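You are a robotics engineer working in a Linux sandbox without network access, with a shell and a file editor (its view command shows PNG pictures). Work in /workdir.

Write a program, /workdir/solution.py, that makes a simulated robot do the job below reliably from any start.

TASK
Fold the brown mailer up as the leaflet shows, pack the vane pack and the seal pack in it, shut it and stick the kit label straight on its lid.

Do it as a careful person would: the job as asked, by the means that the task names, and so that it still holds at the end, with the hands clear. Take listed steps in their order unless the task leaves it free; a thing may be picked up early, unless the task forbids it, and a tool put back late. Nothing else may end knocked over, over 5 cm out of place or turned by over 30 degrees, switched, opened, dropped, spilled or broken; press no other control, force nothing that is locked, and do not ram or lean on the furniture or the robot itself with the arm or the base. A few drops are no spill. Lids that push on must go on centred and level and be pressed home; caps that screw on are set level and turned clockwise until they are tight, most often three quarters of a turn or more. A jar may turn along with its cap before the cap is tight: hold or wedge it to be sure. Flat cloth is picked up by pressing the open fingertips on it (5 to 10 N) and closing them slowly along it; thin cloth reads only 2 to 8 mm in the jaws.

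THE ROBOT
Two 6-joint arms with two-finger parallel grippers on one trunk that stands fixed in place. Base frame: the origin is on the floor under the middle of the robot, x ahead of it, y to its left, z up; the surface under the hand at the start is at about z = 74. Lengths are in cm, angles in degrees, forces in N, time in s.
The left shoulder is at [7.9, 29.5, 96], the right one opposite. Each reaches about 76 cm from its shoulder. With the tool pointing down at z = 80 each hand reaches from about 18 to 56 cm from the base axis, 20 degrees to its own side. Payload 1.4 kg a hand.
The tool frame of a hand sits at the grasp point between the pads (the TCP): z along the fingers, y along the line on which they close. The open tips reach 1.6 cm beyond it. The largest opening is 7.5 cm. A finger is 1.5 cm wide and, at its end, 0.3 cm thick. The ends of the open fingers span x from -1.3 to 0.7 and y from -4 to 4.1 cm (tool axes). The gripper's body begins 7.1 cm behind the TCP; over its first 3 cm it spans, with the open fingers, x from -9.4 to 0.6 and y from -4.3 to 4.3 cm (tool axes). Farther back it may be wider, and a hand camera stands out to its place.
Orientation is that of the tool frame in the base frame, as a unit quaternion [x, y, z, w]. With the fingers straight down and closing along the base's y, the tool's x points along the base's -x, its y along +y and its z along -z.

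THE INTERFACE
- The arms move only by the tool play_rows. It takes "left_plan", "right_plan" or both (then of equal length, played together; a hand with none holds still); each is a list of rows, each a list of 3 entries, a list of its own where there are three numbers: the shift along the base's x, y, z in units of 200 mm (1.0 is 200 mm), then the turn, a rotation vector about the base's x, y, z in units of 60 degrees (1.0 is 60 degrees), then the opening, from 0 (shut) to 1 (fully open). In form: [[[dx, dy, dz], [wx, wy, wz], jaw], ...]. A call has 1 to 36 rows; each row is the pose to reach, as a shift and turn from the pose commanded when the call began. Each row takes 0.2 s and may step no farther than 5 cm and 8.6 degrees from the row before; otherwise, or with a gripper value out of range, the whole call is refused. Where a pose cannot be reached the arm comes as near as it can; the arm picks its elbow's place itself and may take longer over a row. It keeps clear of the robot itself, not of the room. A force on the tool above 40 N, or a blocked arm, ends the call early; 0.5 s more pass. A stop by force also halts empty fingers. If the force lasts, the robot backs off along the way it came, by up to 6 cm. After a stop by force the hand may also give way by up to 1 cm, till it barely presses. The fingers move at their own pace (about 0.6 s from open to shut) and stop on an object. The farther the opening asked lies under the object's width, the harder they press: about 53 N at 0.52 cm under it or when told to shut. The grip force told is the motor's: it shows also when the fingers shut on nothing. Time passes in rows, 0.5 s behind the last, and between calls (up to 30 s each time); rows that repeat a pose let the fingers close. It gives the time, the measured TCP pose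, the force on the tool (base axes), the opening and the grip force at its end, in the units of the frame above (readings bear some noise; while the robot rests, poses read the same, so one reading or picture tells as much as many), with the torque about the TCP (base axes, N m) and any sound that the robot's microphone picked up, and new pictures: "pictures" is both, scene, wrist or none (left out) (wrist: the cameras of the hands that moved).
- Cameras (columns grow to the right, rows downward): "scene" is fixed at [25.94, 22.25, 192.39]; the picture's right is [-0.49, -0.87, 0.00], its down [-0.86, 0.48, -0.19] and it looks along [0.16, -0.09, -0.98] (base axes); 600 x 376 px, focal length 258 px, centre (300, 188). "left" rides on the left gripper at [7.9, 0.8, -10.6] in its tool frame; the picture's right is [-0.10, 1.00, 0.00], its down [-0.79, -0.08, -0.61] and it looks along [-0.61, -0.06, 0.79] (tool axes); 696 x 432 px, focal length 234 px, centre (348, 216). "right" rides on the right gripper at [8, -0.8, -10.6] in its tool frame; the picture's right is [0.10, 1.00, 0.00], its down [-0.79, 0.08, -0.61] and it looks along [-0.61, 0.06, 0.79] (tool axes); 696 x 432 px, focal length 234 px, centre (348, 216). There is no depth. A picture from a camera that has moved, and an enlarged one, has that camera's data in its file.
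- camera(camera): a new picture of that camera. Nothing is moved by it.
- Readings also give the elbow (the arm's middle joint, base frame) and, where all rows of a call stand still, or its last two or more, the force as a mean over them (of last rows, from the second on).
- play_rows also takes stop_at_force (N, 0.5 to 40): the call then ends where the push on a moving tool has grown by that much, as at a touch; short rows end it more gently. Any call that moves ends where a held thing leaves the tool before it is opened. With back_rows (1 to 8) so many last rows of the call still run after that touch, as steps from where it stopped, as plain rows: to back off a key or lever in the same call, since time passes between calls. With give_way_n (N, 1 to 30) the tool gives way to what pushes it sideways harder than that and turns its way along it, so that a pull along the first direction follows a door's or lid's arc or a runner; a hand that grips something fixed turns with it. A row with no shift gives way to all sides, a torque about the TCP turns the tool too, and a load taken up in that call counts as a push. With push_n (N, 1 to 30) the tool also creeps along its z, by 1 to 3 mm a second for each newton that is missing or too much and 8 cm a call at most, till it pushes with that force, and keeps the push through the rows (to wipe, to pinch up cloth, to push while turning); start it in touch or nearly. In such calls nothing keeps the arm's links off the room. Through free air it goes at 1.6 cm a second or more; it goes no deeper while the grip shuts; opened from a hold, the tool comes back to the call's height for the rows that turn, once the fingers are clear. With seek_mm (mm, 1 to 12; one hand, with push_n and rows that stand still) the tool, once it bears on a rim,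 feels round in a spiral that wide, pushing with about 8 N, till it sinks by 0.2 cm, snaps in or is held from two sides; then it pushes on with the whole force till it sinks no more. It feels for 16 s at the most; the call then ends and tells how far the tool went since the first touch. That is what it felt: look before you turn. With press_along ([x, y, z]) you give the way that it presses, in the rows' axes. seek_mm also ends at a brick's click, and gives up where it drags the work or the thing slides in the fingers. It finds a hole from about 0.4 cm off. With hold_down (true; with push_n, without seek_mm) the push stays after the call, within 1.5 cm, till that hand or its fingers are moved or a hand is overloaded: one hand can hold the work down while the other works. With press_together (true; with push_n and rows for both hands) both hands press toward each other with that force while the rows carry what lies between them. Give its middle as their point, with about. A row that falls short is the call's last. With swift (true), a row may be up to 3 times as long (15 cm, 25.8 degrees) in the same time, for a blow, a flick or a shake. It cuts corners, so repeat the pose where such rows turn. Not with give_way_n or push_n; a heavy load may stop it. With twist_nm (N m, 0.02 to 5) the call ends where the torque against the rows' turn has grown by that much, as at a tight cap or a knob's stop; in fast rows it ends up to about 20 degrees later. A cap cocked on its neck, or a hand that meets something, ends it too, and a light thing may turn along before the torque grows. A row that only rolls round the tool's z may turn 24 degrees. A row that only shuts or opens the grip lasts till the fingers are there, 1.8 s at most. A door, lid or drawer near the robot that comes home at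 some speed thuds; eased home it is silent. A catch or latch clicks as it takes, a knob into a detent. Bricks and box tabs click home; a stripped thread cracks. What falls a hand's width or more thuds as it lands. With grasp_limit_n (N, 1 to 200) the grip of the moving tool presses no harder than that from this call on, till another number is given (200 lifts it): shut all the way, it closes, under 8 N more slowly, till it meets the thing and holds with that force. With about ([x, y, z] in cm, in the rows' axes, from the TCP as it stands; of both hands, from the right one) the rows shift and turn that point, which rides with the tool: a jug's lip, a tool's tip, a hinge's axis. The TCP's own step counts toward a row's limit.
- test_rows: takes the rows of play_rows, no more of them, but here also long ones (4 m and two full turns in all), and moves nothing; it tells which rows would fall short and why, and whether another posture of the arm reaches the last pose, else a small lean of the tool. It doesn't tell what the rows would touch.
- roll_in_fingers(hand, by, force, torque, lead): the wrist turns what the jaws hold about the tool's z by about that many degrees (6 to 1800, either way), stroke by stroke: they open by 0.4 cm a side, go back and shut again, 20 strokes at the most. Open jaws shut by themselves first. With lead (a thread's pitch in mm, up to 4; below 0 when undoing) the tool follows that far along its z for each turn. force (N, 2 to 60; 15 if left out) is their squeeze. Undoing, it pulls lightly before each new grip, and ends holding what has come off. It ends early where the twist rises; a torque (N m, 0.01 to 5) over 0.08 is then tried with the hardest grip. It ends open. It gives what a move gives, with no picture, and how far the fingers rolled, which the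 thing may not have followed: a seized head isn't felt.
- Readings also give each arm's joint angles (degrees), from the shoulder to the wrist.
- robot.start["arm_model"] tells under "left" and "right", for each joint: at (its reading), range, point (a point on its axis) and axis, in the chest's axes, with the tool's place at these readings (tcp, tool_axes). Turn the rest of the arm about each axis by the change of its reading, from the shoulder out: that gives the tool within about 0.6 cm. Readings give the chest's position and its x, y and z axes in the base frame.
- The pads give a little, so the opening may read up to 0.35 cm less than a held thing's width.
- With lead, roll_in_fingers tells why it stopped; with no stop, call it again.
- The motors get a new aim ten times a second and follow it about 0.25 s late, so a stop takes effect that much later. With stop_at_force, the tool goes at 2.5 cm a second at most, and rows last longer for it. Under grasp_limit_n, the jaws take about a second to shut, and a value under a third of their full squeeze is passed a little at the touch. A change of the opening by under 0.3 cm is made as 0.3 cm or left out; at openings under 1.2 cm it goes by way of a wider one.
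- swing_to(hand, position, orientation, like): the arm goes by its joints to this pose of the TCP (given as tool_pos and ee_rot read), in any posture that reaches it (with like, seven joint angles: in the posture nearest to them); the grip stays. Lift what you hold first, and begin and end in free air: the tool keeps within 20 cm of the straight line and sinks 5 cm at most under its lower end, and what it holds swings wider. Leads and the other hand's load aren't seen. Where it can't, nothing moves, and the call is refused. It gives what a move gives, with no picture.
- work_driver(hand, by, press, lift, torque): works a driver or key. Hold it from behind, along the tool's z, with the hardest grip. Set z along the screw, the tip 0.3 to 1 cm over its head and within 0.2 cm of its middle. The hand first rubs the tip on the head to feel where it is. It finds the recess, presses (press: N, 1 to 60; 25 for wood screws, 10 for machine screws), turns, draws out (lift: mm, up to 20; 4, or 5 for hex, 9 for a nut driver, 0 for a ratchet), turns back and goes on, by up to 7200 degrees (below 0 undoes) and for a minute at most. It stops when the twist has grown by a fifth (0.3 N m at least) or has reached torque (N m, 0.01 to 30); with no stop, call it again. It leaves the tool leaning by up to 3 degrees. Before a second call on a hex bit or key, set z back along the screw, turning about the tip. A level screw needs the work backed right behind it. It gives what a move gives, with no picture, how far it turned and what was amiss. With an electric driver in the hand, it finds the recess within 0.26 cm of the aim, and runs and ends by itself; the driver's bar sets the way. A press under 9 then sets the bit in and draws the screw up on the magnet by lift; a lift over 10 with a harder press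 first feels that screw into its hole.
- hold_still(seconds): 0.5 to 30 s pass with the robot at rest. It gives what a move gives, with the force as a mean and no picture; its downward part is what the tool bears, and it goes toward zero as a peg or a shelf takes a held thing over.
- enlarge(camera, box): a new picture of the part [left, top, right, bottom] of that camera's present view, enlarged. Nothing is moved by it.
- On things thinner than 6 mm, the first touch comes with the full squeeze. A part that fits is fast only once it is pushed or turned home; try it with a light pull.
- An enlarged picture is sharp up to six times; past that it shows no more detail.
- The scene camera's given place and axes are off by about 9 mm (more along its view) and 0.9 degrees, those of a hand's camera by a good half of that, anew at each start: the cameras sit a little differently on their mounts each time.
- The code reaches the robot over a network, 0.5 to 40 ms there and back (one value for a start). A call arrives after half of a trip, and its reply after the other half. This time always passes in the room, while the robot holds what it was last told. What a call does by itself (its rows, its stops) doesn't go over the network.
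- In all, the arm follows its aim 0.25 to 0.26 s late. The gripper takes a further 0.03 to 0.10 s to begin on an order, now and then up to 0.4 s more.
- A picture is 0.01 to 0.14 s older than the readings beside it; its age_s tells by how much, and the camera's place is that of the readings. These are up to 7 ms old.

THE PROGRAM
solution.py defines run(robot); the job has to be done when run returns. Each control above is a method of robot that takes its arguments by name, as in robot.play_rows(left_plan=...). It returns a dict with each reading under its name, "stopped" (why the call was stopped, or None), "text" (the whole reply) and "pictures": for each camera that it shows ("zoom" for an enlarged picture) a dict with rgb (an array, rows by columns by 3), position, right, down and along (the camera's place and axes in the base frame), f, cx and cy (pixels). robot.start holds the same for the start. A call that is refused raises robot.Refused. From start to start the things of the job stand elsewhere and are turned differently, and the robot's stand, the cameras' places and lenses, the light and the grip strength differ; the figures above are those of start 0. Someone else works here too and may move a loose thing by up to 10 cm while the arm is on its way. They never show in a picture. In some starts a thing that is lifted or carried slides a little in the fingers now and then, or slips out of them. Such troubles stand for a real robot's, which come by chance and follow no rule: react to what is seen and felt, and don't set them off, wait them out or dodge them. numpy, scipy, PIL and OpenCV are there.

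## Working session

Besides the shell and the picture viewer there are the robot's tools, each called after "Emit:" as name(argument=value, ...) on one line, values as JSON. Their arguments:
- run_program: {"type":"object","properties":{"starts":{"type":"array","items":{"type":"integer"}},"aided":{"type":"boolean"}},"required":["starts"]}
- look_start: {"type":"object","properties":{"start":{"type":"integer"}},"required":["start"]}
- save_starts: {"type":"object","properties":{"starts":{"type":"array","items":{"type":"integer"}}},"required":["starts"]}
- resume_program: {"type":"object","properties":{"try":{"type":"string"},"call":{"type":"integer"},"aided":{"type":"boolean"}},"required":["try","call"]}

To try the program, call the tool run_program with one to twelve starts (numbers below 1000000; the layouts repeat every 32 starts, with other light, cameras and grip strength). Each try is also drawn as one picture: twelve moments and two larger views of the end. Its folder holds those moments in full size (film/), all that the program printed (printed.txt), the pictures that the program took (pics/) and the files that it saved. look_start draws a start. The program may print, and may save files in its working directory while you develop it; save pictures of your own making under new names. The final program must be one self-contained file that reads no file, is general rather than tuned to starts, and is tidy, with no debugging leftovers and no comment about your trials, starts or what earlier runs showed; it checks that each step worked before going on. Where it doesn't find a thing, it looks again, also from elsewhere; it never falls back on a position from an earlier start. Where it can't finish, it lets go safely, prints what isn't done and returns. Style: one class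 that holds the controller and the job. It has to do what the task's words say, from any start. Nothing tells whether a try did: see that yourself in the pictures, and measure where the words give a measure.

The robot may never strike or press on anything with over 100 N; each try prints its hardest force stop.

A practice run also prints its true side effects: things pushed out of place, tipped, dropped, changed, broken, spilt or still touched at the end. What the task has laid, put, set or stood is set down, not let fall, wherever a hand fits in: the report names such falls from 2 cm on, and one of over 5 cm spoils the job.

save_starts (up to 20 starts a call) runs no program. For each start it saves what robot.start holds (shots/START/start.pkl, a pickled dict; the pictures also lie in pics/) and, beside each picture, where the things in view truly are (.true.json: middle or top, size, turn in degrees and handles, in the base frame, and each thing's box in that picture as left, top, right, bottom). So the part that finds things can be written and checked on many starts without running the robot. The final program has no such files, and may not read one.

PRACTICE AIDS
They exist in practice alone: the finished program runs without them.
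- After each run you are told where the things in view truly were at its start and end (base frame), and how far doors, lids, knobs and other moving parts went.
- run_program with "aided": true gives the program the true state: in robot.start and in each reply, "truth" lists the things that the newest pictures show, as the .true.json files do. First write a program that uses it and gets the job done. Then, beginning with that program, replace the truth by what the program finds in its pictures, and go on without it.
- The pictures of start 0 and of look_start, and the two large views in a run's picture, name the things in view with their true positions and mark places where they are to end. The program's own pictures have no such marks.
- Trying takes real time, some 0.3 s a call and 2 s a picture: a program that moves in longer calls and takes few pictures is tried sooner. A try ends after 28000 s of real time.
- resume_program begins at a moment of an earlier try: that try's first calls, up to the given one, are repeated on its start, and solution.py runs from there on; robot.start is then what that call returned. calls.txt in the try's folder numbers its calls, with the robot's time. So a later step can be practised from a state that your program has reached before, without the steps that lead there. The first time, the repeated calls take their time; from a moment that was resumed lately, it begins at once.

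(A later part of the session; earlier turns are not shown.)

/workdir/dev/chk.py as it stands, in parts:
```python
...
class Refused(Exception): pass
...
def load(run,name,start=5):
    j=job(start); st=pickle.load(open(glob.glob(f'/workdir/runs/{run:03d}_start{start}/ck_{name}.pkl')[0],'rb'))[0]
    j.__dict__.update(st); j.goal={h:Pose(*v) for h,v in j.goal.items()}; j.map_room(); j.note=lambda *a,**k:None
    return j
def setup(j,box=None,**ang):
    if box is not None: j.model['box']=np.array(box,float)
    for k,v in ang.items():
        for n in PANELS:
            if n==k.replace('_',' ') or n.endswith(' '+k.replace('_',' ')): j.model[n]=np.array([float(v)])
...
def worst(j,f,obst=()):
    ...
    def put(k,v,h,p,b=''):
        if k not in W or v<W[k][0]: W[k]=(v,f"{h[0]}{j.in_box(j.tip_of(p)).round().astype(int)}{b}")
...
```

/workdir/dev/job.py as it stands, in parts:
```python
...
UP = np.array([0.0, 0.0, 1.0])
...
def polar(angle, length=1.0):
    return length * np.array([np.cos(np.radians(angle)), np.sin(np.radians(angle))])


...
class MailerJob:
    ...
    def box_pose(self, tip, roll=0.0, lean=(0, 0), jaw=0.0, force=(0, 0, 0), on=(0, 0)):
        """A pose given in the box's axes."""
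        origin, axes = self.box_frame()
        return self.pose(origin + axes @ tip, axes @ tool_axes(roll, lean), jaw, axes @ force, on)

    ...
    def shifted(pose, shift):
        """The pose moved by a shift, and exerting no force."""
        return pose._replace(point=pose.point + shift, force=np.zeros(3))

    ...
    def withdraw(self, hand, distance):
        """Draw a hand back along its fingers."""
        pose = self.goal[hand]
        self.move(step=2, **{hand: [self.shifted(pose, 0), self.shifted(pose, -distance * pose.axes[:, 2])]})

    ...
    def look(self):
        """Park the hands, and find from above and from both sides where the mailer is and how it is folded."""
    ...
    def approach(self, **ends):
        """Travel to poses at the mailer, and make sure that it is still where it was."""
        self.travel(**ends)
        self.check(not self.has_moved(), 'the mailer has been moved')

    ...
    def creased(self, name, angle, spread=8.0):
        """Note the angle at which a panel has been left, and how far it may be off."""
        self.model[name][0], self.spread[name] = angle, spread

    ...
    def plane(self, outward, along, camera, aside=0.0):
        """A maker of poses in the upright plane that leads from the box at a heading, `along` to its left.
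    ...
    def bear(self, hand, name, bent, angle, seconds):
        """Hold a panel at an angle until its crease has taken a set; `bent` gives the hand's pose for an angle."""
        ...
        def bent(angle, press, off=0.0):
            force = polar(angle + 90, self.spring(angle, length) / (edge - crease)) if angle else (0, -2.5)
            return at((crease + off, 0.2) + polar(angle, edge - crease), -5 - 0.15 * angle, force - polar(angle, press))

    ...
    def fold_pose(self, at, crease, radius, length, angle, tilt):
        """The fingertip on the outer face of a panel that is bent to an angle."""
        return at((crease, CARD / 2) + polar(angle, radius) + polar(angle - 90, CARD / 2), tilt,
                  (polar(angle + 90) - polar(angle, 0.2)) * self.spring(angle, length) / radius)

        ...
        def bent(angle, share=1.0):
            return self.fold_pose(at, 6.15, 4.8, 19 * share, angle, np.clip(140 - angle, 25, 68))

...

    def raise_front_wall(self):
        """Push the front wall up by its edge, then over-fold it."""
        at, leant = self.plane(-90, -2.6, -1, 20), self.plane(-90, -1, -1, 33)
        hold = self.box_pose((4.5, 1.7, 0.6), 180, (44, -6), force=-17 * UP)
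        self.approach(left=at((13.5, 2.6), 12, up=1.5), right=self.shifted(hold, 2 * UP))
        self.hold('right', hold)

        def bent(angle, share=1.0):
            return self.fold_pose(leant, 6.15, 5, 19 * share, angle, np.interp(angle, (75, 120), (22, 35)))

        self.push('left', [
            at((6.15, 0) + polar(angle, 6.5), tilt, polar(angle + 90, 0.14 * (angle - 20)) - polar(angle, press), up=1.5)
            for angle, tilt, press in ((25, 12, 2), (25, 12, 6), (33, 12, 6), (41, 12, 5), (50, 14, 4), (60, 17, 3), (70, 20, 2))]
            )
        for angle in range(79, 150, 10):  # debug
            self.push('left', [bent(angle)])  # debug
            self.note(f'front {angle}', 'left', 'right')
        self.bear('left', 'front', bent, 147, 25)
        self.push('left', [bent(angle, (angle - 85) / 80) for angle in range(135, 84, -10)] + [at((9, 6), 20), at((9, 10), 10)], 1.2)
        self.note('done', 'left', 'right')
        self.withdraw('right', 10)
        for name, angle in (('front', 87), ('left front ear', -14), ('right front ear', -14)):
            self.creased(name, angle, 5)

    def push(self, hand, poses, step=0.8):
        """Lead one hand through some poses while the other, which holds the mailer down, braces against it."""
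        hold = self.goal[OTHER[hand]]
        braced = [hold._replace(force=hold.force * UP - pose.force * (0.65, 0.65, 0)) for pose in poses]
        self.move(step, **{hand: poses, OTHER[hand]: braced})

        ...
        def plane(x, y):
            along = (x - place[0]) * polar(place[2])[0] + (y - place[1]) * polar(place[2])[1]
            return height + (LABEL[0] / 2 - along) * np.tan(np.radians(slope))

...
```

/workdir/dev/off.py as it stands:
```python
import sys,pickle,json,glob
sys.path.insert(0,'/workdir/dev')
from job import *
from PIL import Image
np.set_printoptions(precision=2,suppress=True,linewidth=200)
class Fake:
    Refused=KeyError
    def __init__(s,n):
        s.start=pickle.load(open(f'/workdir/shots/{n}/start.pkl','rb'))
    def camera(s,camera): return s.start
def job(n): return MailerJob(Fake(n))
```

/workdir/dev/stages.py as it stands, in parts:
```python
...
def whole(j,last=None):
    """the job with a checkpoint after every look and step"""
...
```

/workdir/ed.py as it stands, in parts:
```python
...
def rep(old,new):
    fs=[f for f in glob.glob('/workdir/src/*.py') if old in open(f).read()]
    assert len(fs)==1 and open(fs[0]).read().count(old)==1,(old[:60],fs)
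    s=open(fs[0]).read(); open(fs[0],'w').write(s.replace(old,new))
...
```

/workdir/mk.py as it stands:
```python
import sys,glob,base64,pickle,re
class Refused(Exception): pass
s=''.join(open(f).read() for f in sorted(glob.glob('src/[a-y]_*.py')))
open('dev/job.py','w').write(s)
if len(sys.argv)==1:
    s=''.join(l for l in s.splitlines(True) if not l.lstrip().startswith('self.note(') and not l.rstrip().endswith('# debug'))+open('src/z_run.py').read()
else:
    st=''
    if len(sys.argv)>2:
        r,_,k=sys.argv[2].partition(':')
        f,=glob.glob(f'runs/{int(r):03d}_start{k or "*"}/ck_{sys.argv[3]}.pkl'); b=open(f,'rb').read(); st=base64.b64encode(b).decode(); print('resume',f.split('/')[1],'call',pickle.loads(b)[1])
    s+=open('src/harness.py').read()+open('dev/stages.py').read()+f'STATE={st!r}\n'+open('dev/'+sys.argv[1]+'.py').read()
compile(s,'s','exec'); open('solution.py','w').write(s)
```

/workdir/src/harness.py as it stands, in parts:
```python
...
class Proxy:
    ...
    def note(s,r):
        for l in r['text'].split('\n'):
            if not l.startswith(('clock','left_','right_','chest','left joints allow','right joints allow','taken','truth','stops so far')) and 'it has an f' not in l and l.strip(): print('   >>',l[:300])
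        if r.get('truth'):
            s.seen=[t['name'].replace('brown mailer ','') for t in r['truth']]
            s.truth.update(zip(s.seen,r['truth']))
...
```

```bash
cd /workdir && cat > /tmp/e.py <<'E'
from ed import *
rep('''(70, 20, 2))]
            )
        for angle in range(79, 150, 10):  # debug
            self.push('left', [bent(angle)])  # debug
            self.note(f'front {angle}', 'left', 'right')
''','''(70, 20, 2))]
            + [bent(angle) for angle in range(79, 150, 10)])
        self.note('front 149', 'left', 'right')
''')
E
PYTHONPATH=. python /tmp/e.py; cat > dev/x25.py <<'E'
def experiment(j):
    for n in ('left top','left inner'): j.model[n][0]=0; j.spread.pop(n,0)
    f=j.raise_front_wall
    def once():
        f()
        if j.rehearsal is None: j.look(); raise Stop
    j.raise_front_wall=once
    whole(j,'front')
E
python mk.py x25 98:3 look12; grep -n "play_rows\|hold_still" runs/098_start3/calls.txt | sed -n 1,3p | cut -c1-200; sed -n 298,325p runs/098_start3/calls.txt | cut -c1-200
```

```text
resume 098_start3 call 299
1:1 3.1 s play_rows
6:6 6.1 s play_rows
7:7 7.1 s hold_still
298 437.1 s camera
299 441.4 s hold_still
300 447.7 s play_rows
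301 447.7 s camera
302 447.7 s enlarge
303 449.6 s play_rows
304 456.1 s play_rows
305 457.1 s hold_still
306 458.9 s play_rows
307 461.9 s hold_still
308 463.0 s play_rows
309 468.5 s hold_still
310 469.8 s play_rows
311 477.8 s hold_still
312 478.9 s play_rows
313 489.4 s hold_still
314 492.6 s play_rows
315 492.6 s camera
316 494.8 s play_rows
317 500.3 s play_rows
318 500.3 s camera
319 500.3 s enlarge
320 501.4 s hold_still
321 501.4 s camera
322 502.4 s hold_still
323 502.4 s camera
324 509.0 s hold_still
325 514.9 s play_rows
```

Emit:
resume_program(try="098_start3", call=299, aided=true)

```text
start 3: the program ran to its end; ended at 504 s after 26 calls; force stops 0; side effects: none; picture: runs/101_start3/film.png
truly, at the start (base frame, cm): brown mailer middle [41.6, 1.1, 74.1], turned -24.0 degrees; vane pack middle [36.5, 34.0, 74.9], turned -152.0 degrees; brown mailer inside top [41.8, 1.5, 74.3], turned -24.0 degrees; seal pack middle [53.9, 39.1, 74.8], turned -122.0 degrees; kit label middle [29.6, -37.2, 81.5], turned -76.0 degrees; label feeder middle [32.8, -36.4, 77.7], turned -76.0 degrees; brown mailer left back ear middle [34.2, 14.6, 74.1], turned to 0.0 degrees (shut 90.0, open 0.0); brown mailer left inner wall middle [23.2, 9.3, 74.1], turned to 0.0 degrees (shut 90.0, open 0.0); brown mailer left wall top middle [26.4, 7.9, 74.1], turned to 0.0 degrees (shut 90.0, open 0.0); brown mailer left lid wing middle [39.0, 22.8, 74.1], turned to 0.0 degrees (shut 90.0, open 0.0); brown mailer left outer wall middle [29.7, 6.4, 74.1], turned to 0.0 degrees (shut 90.0, open 0.0); brown mailer back wall middle [45.4, 9.7, 74.1], turned to -0.0 degrees (shut 90.0, open 0.0); brown mailer left front ear middle [26.7, -2.4, 74.1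], turned to -0.0 degrees (shut 90.0, open 0.0); brown mailer lid middle [49.2, 18.2, 74.1], turned to -0.0 degrees (shut 90.0, open 0.0); brown mailer tuck flap middle [52.8, 26.3, 74.1], turned to -0.0 degrees (shut 90.0, open 0.0); brown mailer front wall middle [37.8, -7.4, 74.1], turned to 0.0 degrees (shut 90.0, open 0.0)
truly, at the end (base frame, cm): brown mailer middle [42.4, -0.2, 74.1], turned -93.0 degrees; vane pack middle [40.0, 54.3, 74.9], turned -180.0 degrees; brown mailer inside top [42.8, -0.2, 74.3], turned -93.0 degrees; seal pack middle [28.2, 54.5, 74.8], turned 180.0 degrees; kit label middle [29.6, -37.2, 81.5], turned -76.0 degrees; label feeder middle [32.8, -36.4, 77.7], turned -76.0 degrees; brown mailer right inner wall middle [41.5, -20.3, 74.2], turned to -0.0 degrees (shut 90.0, open 0.0); brown mailer left inner wall middle [43.4, 20.0, 74.2], turned to -0.0 degrees (shut 90.0, open 0.0); brown mailer right wall top middle [41.6, -16.8, 74.2], turned to 0.2 degrees (shut 90.0, open 0.0); brown mailer right front ear middle [34.8, -11.9, 77.2], turned to -17.6 degrees (shut 90.0, open 0.0); brown mailer left front ear middle [35.9, 12.3, 77.2], turned to -17.6 degrees (shut 90.0, open 0.0); brown mailer left wall top middle [43.2, 16.5, 74.2], turned to -0.0 degrees (shut 90.0, open 0.0); brown mailer right lid wing middle [49.5, -11.6, 86.6], turned to 0.1 degrees (shut 90.0, open 0.0); brown mailer right outer wall middle [41.8, -13.2, 74.2], turned to 0.1 degrees (shut 90.0, open 0.0); brown mailer left outer wall middle [43.0, 12.9, 74.2], turned to 0.0 degrees (shut 90.0, open 0.0); brown mailer left lid wing middle [50.6, 10.6, 86.6], turned to 0.2 degrees (shut 90.0, open 0.0)
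truly, parts that move: brown mailer left back ear turns from 90 (shut) to 0 (open) degrees: 0 at the start, -14.6 to 0 on the way, -14.5 at the end; brown mailer left inner wall turns from 90 (shut) to 0 (open) degrees: 0 at the start, 0 to 0 on the way, -0 at the end; brown mailer left wall top turns from 90 (shut) to 0 (open) degrees: 0 at the start, 0 to 0 on the way, -0 at the end; brown mailer left lid wing turns from 90 (shut) to 0 (open) degrees: 0 at the start, 0 to 0.2 on the way, 0.2 at the end; brown mailer left outer wall turns from 90 (shut) to 0 (open) degrees: 0 at the start, 0 to 0 on the way, 0 at the end; brown mailer back wall turns from 90 (shut) to 0 (open) degrees: -0 at the start, -0 to 83.7 on the way, 83.3 at the end; brown mailer left front ear turns from 90 (shut) to 0 (open) degrees: -0 at the start, -35.5 to -0 on the way, -17.6 at the end; brown mailer lid turns from 90 (shut) to 0 (open) degrees: -0 at the start, -0 to -0 on the way, 0 at the end
```

```bash
cd /workdir && cat runs/101_start3/out.txt | sed -E "s/ tilt 0//; s/  +/ /g; s/\[ /[/g" | cut -c1-260
```

```text
===== raising the front wall clock 441
here [42.15 -0.55 -90.17] 2.8
stray 0.0
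457 #305 front 149 front=147 back=83 flap=14? lfe=-25 lbe=-15 rfe=-25 rbe=-15 box [42.4, -0.2] -93.0 l [-2.02 -2.3 2.69] want [-1. -2.19 2.68] F [-6.37 -9.72 22.5 ] w 0.0 r [4.55 1.22 0.45] want [4.5 1.7 0.6] F [-0.1 0.3 15.1] w 0.0
492 #316 done front=89 back=83 flap=14? lfe=-18 lbe=-14 rfe=-18 rbe=-15 box [42.4, -0.2] -93.0 l [-2.66 -9.28 10.04] want [-2.6 -9.3 9.95] F [-1.6 -1.6 -0.6] w 0.0 r [4.18 1.32 0.47] want [4.5 1.7 0.6] F [-1.2 -0.5 14.4] w 0.0
drift False [-0.02 -0.06 -0.22 0.16 -0.25 0.2 9. -0.02 0.08 0.08] [0.06 -0.01 -0. -0.28 0.11 0.02 9. 0.07 -0.07 -0.03]
LOOK 13 #323 box [42.5 -0.4 -92.5] err [0.1 -0.2 0.5] front=88/89 back=84/83 flap=15/14 lfe=-16/-18 lbe=-16/-14 rfe=-16/-18 rbe=-16/-15
CHECKPOINT look13 call 324 clock 503.7
504 #325 END front=89? back=83? flap=14? lfe=-18 lbe=-14? rfe=-18 rbe=-15? box [42.4, -0.2] -93.0
real 58 cpu 3
```

```bash
cd /workdir && python mk.py x25 98:3 look13
```

```text
resume 098_start3 call 324
```

Emit:
resume_program(try="098_start3", call=324, aided=true)

```text
start 3: the program ran to its end; ended at 574 s after 26 calls; force stops 0; side effects: none; picture: runs/102_start3/film.png
truly, at the start (base frame, cm): brown mailer middle [41.6, 1.1, 74.1], turned -24.0 degrees; vane pack middle [36.5, 34.0, 74.9], turned -152.0 degrees; brown mailer inside top [41.8, 1.5, 74.3], turned -24.0 degrees; seal pack middle [53.9, 39.1, 74.8], turned -122.0 degrees; kit label middle [29.6, -37.2, 81.5], turned -76.0 degrees; label feeder middle [32.8, -36.4, 77.7], turned -76.0 degrees; brown mailer left back ear middle [34.2, 14.6, 74.1], turned to 0.0 degrees (shut 90.0, open 0.0); brown mailer left inner wall middle [23.2, 9.3, 74.1], turned to 0.0 degrees (shut 90.0, open 0.0); brown mailer left wall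 top middle [26.4, 7.9, 74.1], turned to 0.0 degrees (shut 90.0, open 0.0); brown mailer left lid wing middle [39.0, 22.8, 74.1], turned to 0.0 degrees (shut 90.0, open 0.0); brown mailer left outer wall middle [29.7, 6.4, 74.1], turned to 0.0 degrees (shut 90.0, open 0.0); brown mailer back wall middle [45.4, 9.7, 74.1], turned to -0.0 degrees (shut 90.0, open 0.0); brown mailer left front ear middle [26.7, -2.4, 74.1], turned to -0.0 degrees (shut 90.0, open 0.0); brown mailer lid middle [49.2, 18.2, 74.1], turned to -0.0 degrees (shut 90.0, open 0.0); brown mailer tuck flap middle [52.8, 26.3, 74.1], turned to -0.0 degrees (shut 90.0, open 0.0); brown mailer front wall middle [37.8, -7.4, 74.1], turned to 0.0 degrees (shut 90.0, open 0.0)
truly, at the end (base frame, cm): brown mailer middle [44.1, -0.7, 74.1], turned -99.0 degrees; vane pack middle [40.0, 54.3, 74.9], turned -180.0 degrees; brown mailer inside top [44.5, -0.8, 74.3], turned -99.0 degrees; seal pack middle [28.2, 54.5, 74.8], turned 180.0 degrees; kit label middle [29.6, -37.2, 81.5], turned -76.0 degrees; label feeder middle [32.8, -36.4, 77.7], turned -76.0 degrees; brown mailer right inner wall middle [40.8, -20.7, 74.2], turned to -0.0 degrees (shut 90.0, open 0.0); brown mailer right wall top middle [41.4, -17.2, 74.2], turned to 0.2 degrees (shut 90.0, open 0.0); brown mailer right front ear middle [34.0, -11.5, 76.5], turned to 0.0 degrees (shut 90.0, open 0.0); brown mailer left front ear middle [37.9, 12.7, 76.5], turned to 0.0 degrees (shut 90.0, open 0.0); brown mailer left inner wall middle [47.3, 19.2, 74.2], turned to -0.0 degrees (shut 90.0, open 0.0); brown mailer right lid wing middle [50.3, -13.0, 86.6], turned to 0.1 degrees (shut 90.0, open 0.0); brown mailer right outer wall middle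 [42.0, -13.7, 74.2], turned to 0.0 degrees (shut 90.0, open 0.0); brown mailer left wall top middle [46.7, 15.8, 74.2], turned to -0.0 degrees (shut 90.0, open 0.0); brown mailer right back ear middle [49.4, -13.9, 77.1], turned to -14.5 degrees (shut 90.0, open 0.0); brown mailer left outer wall middle [46.1, 12.2, 74.2], turned to 0.1 degrees (shut 90.0, open 0.0)
truly, parts that move: brown mailer left back ear turns from 90 (shut) to 0 (open) degrees: 0 at the start, -14.5 to 0 on the way, -14.5 at the end; brown mailer left inner wall turns from 90 (shut) to 0 (open) degrees: 0 at the start, 0 to 0 on the way, -0 at the end; brown mailer left wall top turns from 90 (shut) to 0 (open) degrees: 0 at the start, 0 to 0 on the way, -0 at the end; brown mailer left lid wing turns from 90 (shut) to 0 (open) degrees: 0 at the start, 0 to 0.2 on the way, 0.2 at the end; brown mailer left outer wall turns from 90 (shut) to 0 (open) degrees: 0 at the start, 0 to 0.2 on the way, 0.1 at the end; brown mailer back wall turns from 90 (shut) to 0 (open) degrees: -0 at the start, -0 to 83.7 on the way, 80.9 at the end; brown mailer left front ear turns from 90 (shut) to 0 (open) degrees: -0 at the start, -0 to -0 on the way, 0 at the end; brown mailer lid turns from 90 (shut) to 0 (open) degrees: -0 at the start, -0 to 0.1 on the way, 0.1 at the end
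```

```bash
cd /workdir; cat runs/102_start3/out.txt | sed -E "s/ tilt 0//; s/  +/ /g; s/\[ /[/g" | cut -c1-260
```

```text
===== raising the front wall clock 509
here [44.14 -0.95 -98.87] 3.7
stray 0.0
524 #330 front 149 front=50 back=81 flap=14? lbe=-15? rbe=-14 box [44.1, -0.7] -99.0 l [-3.61 -4.32 0.52] want [-1. -2.19 2.68] F [-5.63 -10.6 19.2 ] w 0.0 r [4.87 1.36 0.45] want [4.5 1.7 0.6] F [1.77 4.22 14.2 ] w 0.0
560 #341 done front=48 back=81 flap=14? lbe=-14? rbe=-14 box [44.1, -0.7] -99.0 l [-2.57 -9.26 9.92] want [-2.6 -9.3 9.95] F [-1.03 -3.1 -0.7 ] w 0.0 r [4.52 1.63 0.43] want [4.5 1.7 0.6] F [0.32 -0.76 16.1 ] w 0.0
drift False [-0.04 -0.25 0.05 -0.1 -0.16 -0.11 9. -0.01 0.02 0.06] [0.13 0.02 -0.02 -0.14 0.15 0.29 9. 0.04 0. -0.02]
scan front 86.0 50 102.9
scan right front ear -15.0 0 6.2
LOOK 14 #348 box [44.1 -0.9 -99. ] err [0. -0.2 -0. ] front=49/48 back=80/81 flap=14/14 lfe=-13/0 lbe=-16/-14 rbe=-16/-14
CHECKPOINT look14 call 349 clock 574.4
574 #350 END front=48? back=81? flap=14? lbe=-14? rbe=-14 box [44.1, -0.7] -99.0
real 56 cpu 5
```

```bash
cd /workdir && cat > dev/x26.py <<'E'
def experiment(j):
    f=j.raise_front_wall; push=j.push
    def p(hand,poses,step=.8):
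        if j.rehearsal is not None or len(poses)<12: return push(hand,poses,step)
        for i,q in enumerate(poses): push(hand,[q],step); j.note(f'{i}','left')
        raise Stop
    j.push=p
    whole(j,'front')
E
python mk.py x26 98:3 look13
```

```text
resume 098_start3 call 324
```

Emit:
resume_program(try="098_start3", call=324, aided=true)

```text
start 3: the program ran to its end; ended at 533 s after 35 calls; force stops 0; side effects: sk box is still touched; sk box front is still touched; picture: runs/103_start3/film.png
truly, at the start (base frame, cm): brown mailer middle [41.6, 1.1, 74.1], turned -24.0 degrees; vane pack middle [36.5, 34.0, 74.9], turned -152.0 degrees; brown mailer inside top [41.8, 1.5, 74.3], turned -24.0 degrees; seal pack middle [53.9, 39.1, 74.8], turned -122.0 degrees; kit label middle [29.6, -37.2, 81.5], turned -76.0 degrees; label feeder middle [32.8, -36.4, 77.7], turned -76.0 degrees; brown mailer left back ear middle [34.2, 14.6, 74.1], turned to 0.0 degrees (shut 90.0, open 0.0); brown mailer left inner wall middle [23.2, 9.3, 74.1], turned to 0.0 degrees (shut 90.0, open 0.0); brown mailer left wall top middle [26.4, 7.9, 74.1], turned to 0.0 degrees (shut 90.0, open 0.0); brown mailer left lid wing middle [39.0, 22.8, 74.1], turned to 0.0 degrees (shut 90.0, open 0.0); brown mailer left outer wall middle [29.7, 6.4, 74.1], turned to 0.0 degrees (shut 90.0, open 0.0); brown mailer back wall middle [45.4, 9.7, 74.1], turned to -0.0 degrees (shut 90.0, open 0.0); brown mailer left front ear middle [26.7, -2.4, 74.1], turned to -0.0 degrees (shut 90.0, open 0.0); brown mailer lid middle [49.2, 18.2, 74.1], turned to -0.0 degrees (shut 90.0, open 0.0); brown mailer tuck flap middle [52.8, 26.3, 74.1], turned to -0.0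 degrees (shut 90.0, open 0.0); brown mailer front wall middle [37.8, -7.4, 74.1], turned to 0.0 degrees (shut 90.0, open 0.0)
truly, at the end (base frame, cm): brown mailer middle [44.1, -0.7, 74.1], turned -99.0 degrees; vane pack middle [40.0, 54.3, 74.9], turned -180.0 degrees; brown mailer inside top [44.5, -0.8, 74.3], turned -99.0 degrees; seal pack middle [28.2, 54.5, 74.8], turned 180.0 degrees; kit label middle [29.6, -37.2, 81.5], turned -76.0 degrees; brown mailer front wall middle [36.0, 0.6, 76.6], turned to 50.4 degrees (shut 90.0, open 0.0); brown mailer right outer wall middle [42.0, -13.7, 74.1], turned to 0.0 degrees (shut 90.0, open 0.0); brown mailer back wall middle [50.7, -1.8, 77.4], turned to 80.9 degrees (shut 90.0, open 0.0); brown mailer right back ear middle [49.4, -13.9, 77.1], turned to -14.5 degrees (shut 90.0, open 0.0); brown mailer left front ear middle [38.0, 12.7, 76.6], turned to 0.0 degrees (shut 90.0, open 0.0); brown mailer left outer wall middle [46.2, 12.2, 74.2], turned to 0.1 degrees (shut 90.0, open 0.0); brown mailer right wall top middle [41.4, -17.2, 74.2], turned to 0.2 degrees (shut 90.0, open 0.0); brown mailer right front ear middle [34.1, -11.5, 76.6], turned to 0.0 degrees (shut 90.0, open 0.0); brown mailer right lid wing middle [50.3, -13.0, 86.6], turned to 0.1 degrees (shut 90.0, open 0.0); brown mailer left wall top middle [46.8, 15.7, 74.2], turned to -0.0 degrees (shut 90.0, open 0.0); brown mailer lid middle [52.1, -2.0, 86.5], turned to 0.1 degrees (shut 90.0, open 0.0)
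truly, parts that move: brown mailer left back ear turns from 90 (shut) to 0 (open) degrees: 0 at the start, -14.5 to 0 on the way, -14.5 at the end; brown mailer left inner wall turns from 90 (shut) to 0 (open) degrees: 0 at the start, 0 to 0 on the way, -0 at the end; brown mailer left wall top turns from 90 (shut) to 0 (open) degrees: 0 at the start, 0 to 0 on the way, -0 at the end; brown mailer left lid wing turns from 90 (shut) to 0 (open) degrees: 0 at the start, 0 to 0 on the way, 0 at the end; brown mailer left outer wall turns from 90 (shut) to 0 (open) degrees: 0 at the start, 0 to 0.2 on the way, 0.1 at the end; brown mailer back wall turns from 90 (shut) to 0 (open) degrees: -0 at the start, -0 to 80.9 on the way, 80.9 at the end; brown mailer left front ear turns from 90 (shut) to 0 (open) degrees: -0 at the start, -0 to -0 on the way, 0 at the end; brown mailer lid turns from 90 (shut) to 0 (open) degrees: -0 at the start, -0 to 0.1 on the way, 0.1 at the end
```

```bash
cd /workdir; cat runs/103_start3/out.txt | sed -E "s/ tilt 0//; s/  +/ /g; s/\[ /[/g; s/ (flap|lbe|rbe|back)=[-0-9?]+//g" | cut -c1-260
```

```text
===== raising the front wall clock 509
here [44.14 -0.95 -98.87] 3.7
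stray 0.0
519 #330 0 front=51 box [44.1, -0.8] -99.0 l [-2. -10.81 1.71] want [-2.6 -12.33 1.15] F [-3.75 -5.14 1.3 ] w 0.0
520 #332 1 front=56 box [44.1, -0.8] -99.0 l [-2. -9.63 2.15] want [-2.6 -12.33 1.15] F [0.48 -1.75 2.7 ] w 0.0
521 #334 2 front=62 box [44.1, -0.8] -99.0 l [-2.05 -8.99 2.91] want [-2.6 -11.89 1.95] F [0.24 -0.87 -2. ] w 0.0
522 #336 3 front=64 box [44.1, -0.7] -99.0 l [-2.08 -8.66 3.76] want [-2.6 -11.35 2.67] F [-0.11 -1.23 -1.8 ] w 0.0
523 #338 4 front=72 box [44.1, -0.7] -99.0 l [-2.13 -7.85 4.66] want [-2.6 -10.56 3.38] F [3.19 4.85 -2.4 ] w 0.0
524 #340 5 front=79 box [44.1, -0.7] -99.0 l [-2.25 -7.04 5.22] want [-2.6 -9.55 4.01] F [1.54 -2.09 -3.4 ] w 0.0
525 #342 6 front=90 box [44.1, -0.7] -99.0 l [-2.33 -6.1 5.92] want [-2.6 -8.44 4.49] F [3.22 1.41 -0.9 ] w 0.0
526 #344 7 front=103 box [44.1, -0.7] -99.0 l [-1.12 -4.83 6.57] want [-1. -7.53 4.91] F [1.15 -0.23 -0.6 ] w 0.0
527 #346 8 front=53 box [44.1, -0.7] -99.0 l [-0.98 -2.32 8.19] want [-1. -6.66 5.01] F [-1.11 -1.29 2.3 ] w 0.0
528 #348 9 front=53 box [44.1, -0.7] -99.0 l [-1.49 -2.15 7.33] want [-1. -5.78 4.97] F [-3.79 -3.63 2.4 ] w 0.0
529 #350 10 front=53 box [44.1, -0.7] -99.0 l [-2.18 -2.22 5.97] want [-1. -4.92 4.77] F [0.28 0.15 1.5 ] w 0.0
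530 #352 11 front=53 box [44.1, -0.7] -99.0 l [-2.76 -2.72 4.2 ] want [-1. -4.1 4.42] F [0.31 -0.05 1.1 ] w 0.0
531 #354 12 front=53 box [44.1, -0.7] -99.0 l [-3.32 -3.47 2.1 ] want [-1. -3.37 3.96] F [0.02 -0.81 3.7 ] w 0.0
532 #356 13 front=50 box [44.1, -0.7] -99.0 l [-3.62 -4.28 0.71] want [-1. -2.72 3.37] F [-1.62 -4.5 7. ] w 0.0
533 #358 14 front=50 box [44.1, -0.7] -99.0 l [-3.61 -4.33 0.51] want [-1. -2.19 2.68] F [-5.99 -13.49 19.9 ] w 0.0
533 #359 END front=50 box [44.1, -0.7] -99.0
real 33 cpu 3
```

```bash
cd /workdir && cat dev/chk.py | head -50; cat dev/mock.py | head -80
```

```text
import sys,pickle,glob; sys.path.insert(0,'/workdir/dev')
from off import *
from job import *
np.set_printoptions(precision=2,suppress=True,linewidth=200)
import __main__
class Refused(Exception): pass
__main__.Refused=Refused
def load(run,name,start=5):
    j=job(start); st=pickle.load(open(glob.glob(f'/workdir/runs/{run:03d}_start{start}/ck_{name}.pkl')[0],'rb'))[0]
    j.__dict__.update(st); j.goal={h:Pose(*v) for h,v in j.goal.items()}; j.map_room(); j.note=lambda *a,**k:None
    return j
def setup(j,box=None,**ang):
    if box is not None: j.model['box']=np.array(box,float)
    for k,v in ang.items():
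        for n in PANELS:
            if n==k.replace('_',' ') or n.endswith(' '+k.replace('_',' ')): j.model[n]=np.array([float(v)])
def dense(j,names):
    pts=[];fr=j.panel_frames()
    for i,(n,p) in enumerate(PANELS.items()):
        if n in names:
            o=np.array(p.outline,np.float32); g=np.stack(np.meshgrid(np.arange(-24,24,.5),np.arange(-14,31,.5)),-1).reshape(-1,2)
            g=[(x,y,.15) for x,y in g if cv2.pointPolygonTest(o,(float(x),float(y)),False)>=0]
            pts.append(np.array(g)@fr[0][i].T+fr[1][i])
    return np.concatenate(pts)
def check(j,f,obst=(),verbose=True):
    seq=j.rehearse(f); cur={}; out=[]
    P=dense(j,obst) if obst else None
    for h,p in seq:
        cur[h]=Pose(*j.forward(h,j.posture(h,p)+j.model[h][:6])[:2],p.jaw,p.force); g=j.gap(*[j.balls(k,cur[k]) for k in HANDS]) if len(cur)==2 else 99
        c,r=j.balls(h,p); o=j.gap((c,r),(P,np.zeros(len(P)))) if obst else 99
        out.append((j.margin(h,p),g,(j.room_at(c)-r).min(),o,(c[6:,2]-r[6:]).min()-TABLE))
        if verbose: print(h[0],j.in_box(j.tip_of(p)),'margin gap room card table',np.array(out[-1]),j.posture(h,p).round())
    return np.min(out,0)
BN=['f1','f2','f3','g1','g2','g3','body','fin','cam','mount','wrist','motor','fa1','fa2','fa3']
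def worst(j,f,obst=()):
    seq=j.rehearse(f); cur={}; W={}
    P=dense(j,obst) if obst else None
    def put(k,v,h,p,b=''):
        if k not in W or v<W[k][0]: W[k]=(v,f"{h[0]}{j.in_box(j.tip_of(p)).round().astype(int)}{b}")
    for h,p in seq:
        cur[h]=Pose(*j.forward(h,j.posture(h,p)+j.model[h][:6])[:2],p.jaw,p.force)
        if len(cur)==2:
            A,B=[j.balls(k,cur[k]) for k in HANDS]; G=np.linalg.norm(A[0][:,None]-B[0],axis=2)-A[1][:,None]-B[1]; i,k=np.unravel_index(G.argmin(),G.shape); put('gap',G.min(),h,p,BN[i]+'/'+BN[k])
        c,r=j.balls(h,p); put('margin',j.margin(h,p),h,p); v=j.room_at(c)-r; put('room',v.min(),h,p,BN[v.argmin()])
        if obst: v=KDTree(P).query(c)[0]-r; put('card_'+h[0],v.min(),h,p,BN[v.argmin()])
        v=c[6:,2]-r[6:]-TABLE; put('table',v.min(),h,p,BN[6+v.argmin()])
    return ' | '.join(f'{k} {v:.1f} {s}' for k,(v,s) in W.items())
def hand_pts(jaw=0):
    P=[]
    for d in np.arange(0,8.8,.7):
"""ideal offline run: the world follows the program's own model; finds Python errors and reach problems"""
import sys,pickle,json,time,traceback; sys.path.insert(0,'/workdir/dev')
from job import *
np.set_printoptions(precision=2,suppress=True,linewidth=200)
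class Mock:
    class Refused(Exception): pass
    def __init__(s,n):
        s.start=pickle.load(open(f'/workdir/shots/{n}/start.pkl','rb')); s.r={k:v for k,v in s.start.items() if k!='pictures'}; s.r['text']=''; s.r['stopped']=None; s.n=0; s.r['clock']=0; s.worst={}
        s.cams={}
        for c,p in s.start['pictures'].items():
            A=np.column_stack([p['right'],p['down'],p['along']]); P=np.array(p['position'])
            if c in HANDS: t,R=s.pose(c); A,P=R.T@A,R.T@(P-t)
            s.cams[c]=(P,A,p['f'],p['cx'],p['cy'],p['rgb'].shape[:2])
    def pose(s,h): return np.array(s.r[h+'_tool_pos'],float),Rotation.from_quat(s.r[h+'_ee_rot']).as_matrix()
    def play_rows(s,**k):
        s.n+=1; j=s.j; P0={h:s.pose(h) for h in HANDS}; n=len(next(iter(k.values()))); assert 1<=n<=36
        for i in range(n):
            for h in HANDS:
                if h+'_plan' in k:
                    d,w,jaw=k[h+'_plan'][i]; s.r[h+'_tool_pos']=P0[h][0]+20*np.array(d); s.r[h+'_ee_rot']=Rotation.from_matrix(turn(*60*np.array(w))@P0[h][1]).as_quat(); s.r[h+'_grip_width']=7.5*jaw
        s.r['clock']+=.2*n+.5; j.clicks+=1; return dict(s.r)
    def hold_still(s,seconds): assert .5<=seconds<=30; s.n+=1; s.r['clock']+=seconds; return dict(s.r)
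    def render(s,c,box=None):
        P,A,f,cx,cy,(H,W)=s.cams[c]; j=s.j
        if c in HANDS: t,R=s.pose(c); P,A=t+R@P,R@A
        if box: z=W/(box[2]-box[0]); f,cx,cy=f*z,(cx-box[0])*z,(cy-box[1])*z
        im=np.full((H,W,3),170,np.uint8); pic=dict(position=P,right=A[:,0],down=A[:,1],along=A[:,2],f=f,cx=cx,cy=cy)
        def poly(Q,col):
            u,d=j.project(pic,Q,(P,A))
            if (d>1).sum()>2: cv2.fillPoly(im,[np.round((u[d>1]-.5)*8).astype(np.int32)],col,cv2.LINE_AA,3)
        for q in j.faces(): poly(q,(170,130,90))
        return dict(pic,rgb=im)
    def camera(s,camera): s.n+=1; return dict(pictures={camera:s.render(camera)},text='')
    def enlarge(s,camera,box): s.n+=1; return dict(pictures={'zoom':s.render(camera,box)},text='')
def mock(n,verbose=True):
    r=Mock(n); j=r.j=MailerJob(r); j.note=lambda *a,**k:None
    T={t['name']:t for t in json.load(open(f'/workdir/shots/{n}/pics/000_scene.true.json'))['things']} if 0 else None
    import glob
    T={}
    for f in glob.glob(f'/workdir/shots/{n}/pics/*.true.json'):
        d=json.load(open(f)); T.update({t['name']:t for t in (d if isinstance(d,list) else d['things'])})
    W={k:np.array([*T[v]['centre'][:2],T[v]['yaw']+o],float) for k,v,o in(('vane pack','vane pack',0),('seal pack','seal pack',0),('label','kit label',90),('box','brown mailer',0))}
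    def find_blank(): j.model['box']=W['box'].copy(); return j.picture('scene',j.box_frame()[0],62)
    def spot(name,*a): j.things[name]=W[name].copy(); j.map_room(); return True
    def pull(name,place,f=j.pull_nearer): f(name,place); W[name][:2]+=polar(heading(j.mount['left'][:2]-place[:2]),8)
    packed={}
    def down(name,pose,over,f=j.set_pack_down):
        f(name,pose,over); W[name]=np.r_[j.tip_of(pose)[:2],0]
        if over>6: packed[name]=j.in_box(j.tip_of(pose))[0]
    def packed_at(name,f=j.packed_at): f(name); return packed.get(name)
    def pinch(hand,name): j.move(dwell=4,**{hand:j.goal[hand]._replace(jaw=0.)})
    def wait(t,f=j.wait): f(t); j.clicks+=1
    def wing(h,f=j.fold_wing): f(h); j.creased(h+' wing',97)
    st={}
    def lshift(place,h,within,slope=0,f=j.label_shift):
        if j.rehearsal is None and not st.get('ran'): st['ran']=1; f(place,h,within,slope)
        return None if within==2.5 and not st.get('stuck') else np.zeros(3)
    def stick(g,f=j.stick_label): f(g); st['stuck']=j.rehearsal is None
    def backdrop():
        j.backdrop[max(int(W['label'][0]+13),68):]=True; j.map_room()
    j.find_blank,j.spot,j.pull_nearer,j.set_pack_down,j.packed_at,j.pinch,j.wait,j.fold_wing,j.label_shift,j.stick_label,j.find_backdrop=find_blank,spot,pull,down,packed_at,pinch,wait,wing,lshift,stick,backdrop
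    j.holds=lambda n:True; j.lag=lambda h:0; j.fingertip=lambda h:j.tip_of(j.goal[h])
    if not verbose:
        j.calibrate=lambda:(find_blank(),True)[1]; j.look=lambda:j.rehearsal is None and j.park()
    ach=j.achieve
    def a(what,*x,**k):
        t=time.time(); c=r.r['clock']; ach(what,*x,**k); print(f'== {what} {r.r["clock"]-c:.0f}s cpu {time.time()-t:.0f} box',j.model['box'].round())
    j.achieve=a; j.work(); print('start',n,'clock',round(r.r['clock']),'calls',r.n); return j
if __name__=='__main__':
    for n in sys.argv[2:]: mock(int(n),sys.argv[1]=='v')
```

```bash
cd /workdir && cat > /tmp/e.py <<'E'
from ed import *
put('''    def raise_front_wall(self):
        """Push the front wall up by its edge, then over-fold it; the fingertip stays well under the edge."""
        at, leant = self.plane(-90, -2.4, -1, 20), self.plane(-90, -2.2, -1, 33)
        hold, rest = self.box_pose((2.5, 1.7, 0.6), 180, (47, -6), force=-17 * UP), max(self.angle('front'), 20)

        def by_edge(angle):
            tilt, press, up = (np.interp(angle, (25, 41, 70), values) for values in ((12, 12, 20), (6, 5, 0), (1.5, 2.3, 2.8)))
            force = polar(angle + 90, 0.14 * (angle - rest)) - polar(angle, press)
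            return at((6.15, 0) + polar(angle, 6.5), tilt, force, up=up)

        def bent(angle, share=1.0):
            return self.fold_pose(leant, 6.15, np.interp(angle, (100, 135), (3.8, 5)), 19 * share, angle,
                                  np.interp(angle, (75, 120), (22, 35)))

        self.approach(left=at((13.5, 2.6), 12, up=1.5), right=self.shifted(hold, 2 * UP))
        self.hold('right', hold)
        edge = [by_edge(angle) for angle in np.linspace(np.clip(rest - 5, 25, 65), 70, 6)]
        self.push('left', [self.shifted(edge[0], 0)] + edge
                  + [bent(angle, np.interp(angle, (80, 130), (0.6, 1))) for angle in range(79, 150, 10)])
        self.note('front 149', 'left', 'right')
        self.bear('left', 'front', bent, 147, 25)
        self.push('left', [bent(angle, (angle - 85) / 80) for angle in range(135, 84, -10)]
                  + [at((9, 6), 20), at((9, 10), 10)], 1.2)
        self.note('done', 'left', 'right')
        self.withdraw('right', 10)
        for name, angle in (('front', 87), ('left front ear', -14), ('right front ear', -14)):
            self.creased(name, angle, 5)
''')
E
PYTHONPATH=. python /tmp/e.py; python mk.py x26 98:3 look13; cat > /tmp/t.py <<'E'
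import sys; sys.path.insert(0,'/workdir/dev')
from chk import *
j=load(98,'look12',3)
for b in ((41,0,-90),(44,-1,-99),(41,8,-80),(39,15,-90)):
    setup(j,b,top=0,inner=0)
    print(b,worst(j,j.raise_front_wall,['back','lid','flap','left wing','right wing','left back ear','right back ear']))
E
python /tmp/t.py
```

```text
resume 098_start3 call 324
(41, 0, -90) margin 28.7 l[-2 -4  4] | room 1.7 l[ -2 -14   1]wrist | card_l 8.2 l[-2 -2  3]f1 | table 0.5 r[2 2 1]cam | gap 6.2 l[-2 -8  3]f2/fin | card_r 0.0 r[2 2 3]motor
(44, -1, -99) margin 35.4 l[-2 -5  4] | room 4.2 r[10  1  7]cam | card_l 8.2 l[-2 -2  3]f1 | table 0.5 r[3 2 1]cam | gap 6.5 l[-2 -8  3]f2/fin | card_r 0.2 r[3 2 3]motor
(41, 8, -80) margin 17.8 l[-2 -4  4] | room 1.2 l[ -2 -14   1]wrist | card_l 8.2 l[-2 -2  3]f1 | table 0.5 r[2 2 1]cam | gap 6.4 l[-2 -8  3]f2/fin | card_r 0.0 r[2 2 1]motor
(39, 15, -90) margin 6.7 l[-2 -5  4] | room -0.1 l[ -2 -14   1]wrist | card_l 8.2 l[-2 -2  3]f1 | table 0.5 r[2 2 1]cam | gap 7.0 l[-2 -8  3]f1/fin | card_r 0.7 r[2 2 3]motor
```

```bash
cd /workdir && cat > /tmp/e.py <<'E'
from ed import *
rep("(2.5, 1.7, 0.6), 180, (47, -6)","(3.5, 1.7, 0.6), 180, (44, -6)")
E
PYTHONPATH=. python /tmp/e.py; cat > dev/x26.py <<'E'
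def experiment(j):
    for n in ('left top','left inner'): j.model[n][0]=0; j.spread.pop(n,0)
    f=j.raise_front_wall; push=j.push
    def p(hand,poses,step=.8):
        if j.rehearsal is not None or len(poses)<12: return push(hand,poses,step)
        for i in range(0,len(poses),2): push(hand,poses[i:i+2],step); j.note(f'{i}','left')
    def once():
        f()
        if j.rehearsal is None: j.look(); raise Stop
    j.push=p; j.raise_front_wall=once
    whole(j,'front')
E
python mk.py x26 98:3 look13
```

```text
resume 098_start3 call 324
```

Emit:
resume_program(try="098_start3", call=324, aided=true)

```text
start 3: the program ran to its end; ended at 578 s after 41 calls; force stops 0; side effects: none; picture: runs/104_start3/film.png
truly, at the start (base frame, cm): brown mailer middle [41.6, 1.1, 74.1], turned -24.0 degrees; vane pack middle [36.5, 34.0, 74.9], turned -152.0 degrees; brown mailer inside top [41.8, 1.5, 74.3], turned -24.0 degrees; seal pack middle [53.9, 39.1, 74.8], turned -122.0 degrees; kit label middle [29.6, -37.2, 81.5], turned -76.0 degrees; label feeder middle [32.8, -36.4, 77.7], turned -76.0 degrees; brown mailer left back ear middle [34.2, 14.6, 74.1], turned to 0.0 degrees (shut 90.0, open 0.0); brown mailer left inner wall middle [23.2, 9.3, 74.1], turned to 0.0 degrees (shut 90.0, open 0.0); brown mailer left wall top middle [26.4, 7.9, 74.1], turned to 0.0 degrees (shut 90.0, open 0.0); brown mailer left lid wing middle [39.0, 22.8, 74.1], turned to 0.0 degrees (shut 90.0, open 0.0); brown mailer left outer wall middle [29.7, 6.4, 74.1], turned to 0.0 degrees (shut 90.0, open 0.0); brown mailer back wall middle [45.4, 9.7, 74.1], turned to -0.0 degrees (shut 90.0, open 0.0); brown mailer left front ear middle [26.7, -2.4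, 74.1], turned to -0.0 degrees (shut 90.0, open 0.0); brown mailer lid middle [49.2, 18.2, 74.1], turned to -0.0 degrees (shut 90.0, open 0.0); brown mailer tuck flap middle [52.8, 26.3, 74.1], turned to -0.0 degrees (shut 90.0, open 0.0); brown mailer front wall middle [37.8, -7.4, 74.1], turned to 0.0 degrees (shut 90.0, open 0.0)
truly, at the end (base frame, cm): brown mailer middle [45.2, -0.5, 74.1], turned -107.0 degrees; vane pack middle [40.0, 54.3, 74.9], turned -180.0 degrees; brown mailer inside top [45.6, -0.6, 74.3], turned -107.0 degrees; seal pack middle [28.2, 54.5, 74.8], turned 180.0 degrees; kit label middle [29.6, -37.2, 81.5], turned -76.0 degrees; label feeder middle [32.8, -36.4, 77.7], turned -76.0 degrees; brown mailer right inner wall middle [39.3, -19.9, 74.2], turned to -0.0 degrees (shut 90.0, open 0.0); brown mailer right wall top middle [40.3, -16.5, 74.2], turned to 0.2 degrees (shut 90.0, open 0.0); brown mailer right lid wing middle [50.0, -13.6, 86.5], turned to 0.1 degrees (shut 90.0, open 0.0); brown mailer left front ear middle [41.2, 13.5, 76.7], turned to 0.0 degrees (shut 90.0, open 0.0); brown mailer right front ear middle [34.0, -9.9, 76.7], turned to 0.0 degrees (shut 90.0, open 0.0); brown mailer right outer wall middle [41.4, -13.1, 74.2], turned to 0.0 degrees (shut 90.0, open 0.0); brown mailer right back ear middle [48.7, -14.3, 77.1], turned to -14.5 degrees (shut 90.0, open 0.0); brown mailer left inner wall middle [51.2, 18.8, 74.2], turned to -0.0 degrees (shut 90.0, open 0.0); brown mailer left wall top middle [50.1, 15.4, 74.2], turned to 0.0 degrees (shut 90.0, open 0.0); brown mailer left outer wall middle [49.1, 12.0, 74.2], turned to 0.0 degrees (shut 90.0, open 0.0)
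truly, parts that move: brown mailer left back ear turns from 90 (shut) to 0 (open) degrees: 0 at the start, 0 to 0 on the way, 0 at the end; brown mailer left inner wall turns from 90 (shut) to 0 (open) degrees: 0 at the start, 0 to 0 on the way, -0 at the end; brown mailer left wall top turns from 90 (shut) to 0 (open) degrees: 0 at the start, 0 to 0 on the way, 0 at the end; brown mailer left lid wing turns from 90 (shut) to 0 (open) degrees: 0 at the start, 0 to 0 on the way, 0 at the end; brown mailer left outer wall turns from 90 (shut) to 0 (open) degrees: 0 at the start, 0 to 0.2 on the way, 0 at the end; brown mailer back wall turns from 90 (shut) to 0 (open) degrees: -0 at the start, -0 to 80.9 on the way, 79.4 at the end; brown mailer left front ear turns from 90 (shut) to 0 (open) degrees: -0 at the start, -0 to -0 on the way, 0 at the end; brown mailer lid turns from 90 (shut) to 0 (open) degrees: -0 at the start, -0 to 0.1 on the way, 0 at the end
```

```bash
cd /workdir && cat runs/104_start3/out.txt | sed -E "s/ tilt 0//; s/  +/ /g; s/\[ /[/g; s/ (flap|lbe|rbe|back)=[-0-9?]+//g" | cut -c1-200;  python mk.py x26 98:3 look12
```

```text
===== raising the front wall clock 509
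here [44.14 -0.95 -98.87] 4.5
stray 0.0
519 #330 0 front=51 box [44.1, -0.8] -99.0 l [-2.6 -10.43 1.92] want [-2.4 -10.92 2.15] F [-1.83 -1.9 0.7 ] w 0.0
520 #332 2 front=56 box [44.1, -0.8] -99.0 l [-2.6 -9.66 2.52] want [-2.4 -9.94 2.67] F [1.04 0.47 -1.9 ] w 0.0
521 #334 4 front=67 box [44.1, -0.8] -99.0 l [-2.48 -8.33 3.25] want [-2.4 -8.84 3.05] F [0.29 -0.56 -0.7 ] w 0.0
523 #336 6 front=87 box [44.1, -0.7] -99.0 l [-2.34 -6.32 4.18] want [-2.2 -7.3 3.73] F [0.86 -2.9 -1.2 ] w 0.0
524 #338 8 front=102 box [44.4, -0.7] -101.0 l [-2.65 -4.95 4.27] want [-2.2 -5.97 3.78] F [0.89 -3.1 2.3 ] w 0.0
525 #340 10 front=92 box [44.5, -0.6] -102.0 l [-3.92 -5.55 2.05] want [-2.2 -4.37 3.95] F [-1.84 -6.36 6.6 ] w 0.0
526 #342 12 front=80 box [44.8, -0.6] -104.0 l [-4.58 -5.24 0.41] want [-2.2 -2.72 3.37] F [-3.06 -10.19 10. ] w 0.0
527 #344 14 front=81 box [44.8, -0.6] -104.0 l [-4.56 -5.35 0.26] want [-2.2 -2.19 2.68] F [-5.59 -14.74 21.3 ] w 0.0
527 #345 front 149 front=81 box [44.8, -0.6] -104.0 l [-4.56 -5.35 0.26] want [-2.2 -2.19 2.68] F [-5.59 -14.74 21.3 ] w 0.0 r [3.88 1.54 0.4 ] want [3.5 1.7 0.6] F [2.42 -1.24 16.6 ] w 0.0
564 #356 done front=54 box [45.2, -0.5] -107.0 l [-2.38 -9.27 9.97] want [-2.4 -9.3 9.95] F [-1.66 -4.31 -0.1 ] w 0.0 r [3.3 1.69 0.43] want [3.5 1.7 0.6] F [0.48 -1.75 15.7 ] w 0.0
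drift False [-0.02 -0.44 0.04 -0.07 0. -0.13 9. 0.01 -0.01 0.16] [-0.2 -0.25 -0.05 0.28 0.09 -0.08 9. -0.13 -0.04 0.14]
scan front 87.0 60 77.8
scan right front ear -13.0 0 5.6
LOOK 14 #363 box [45.3 -0.7 -106.9] err [0.1 -0.2 0.1] front=55/54/79/14 lfe=-12/0/-15/-14
CHECKPOINT look14 call 364 clock 578.4
578 #365 END front=54? box [45.2, -0.5] -107.0
real 77 cpu 6
resume 098_start3 call 299
```

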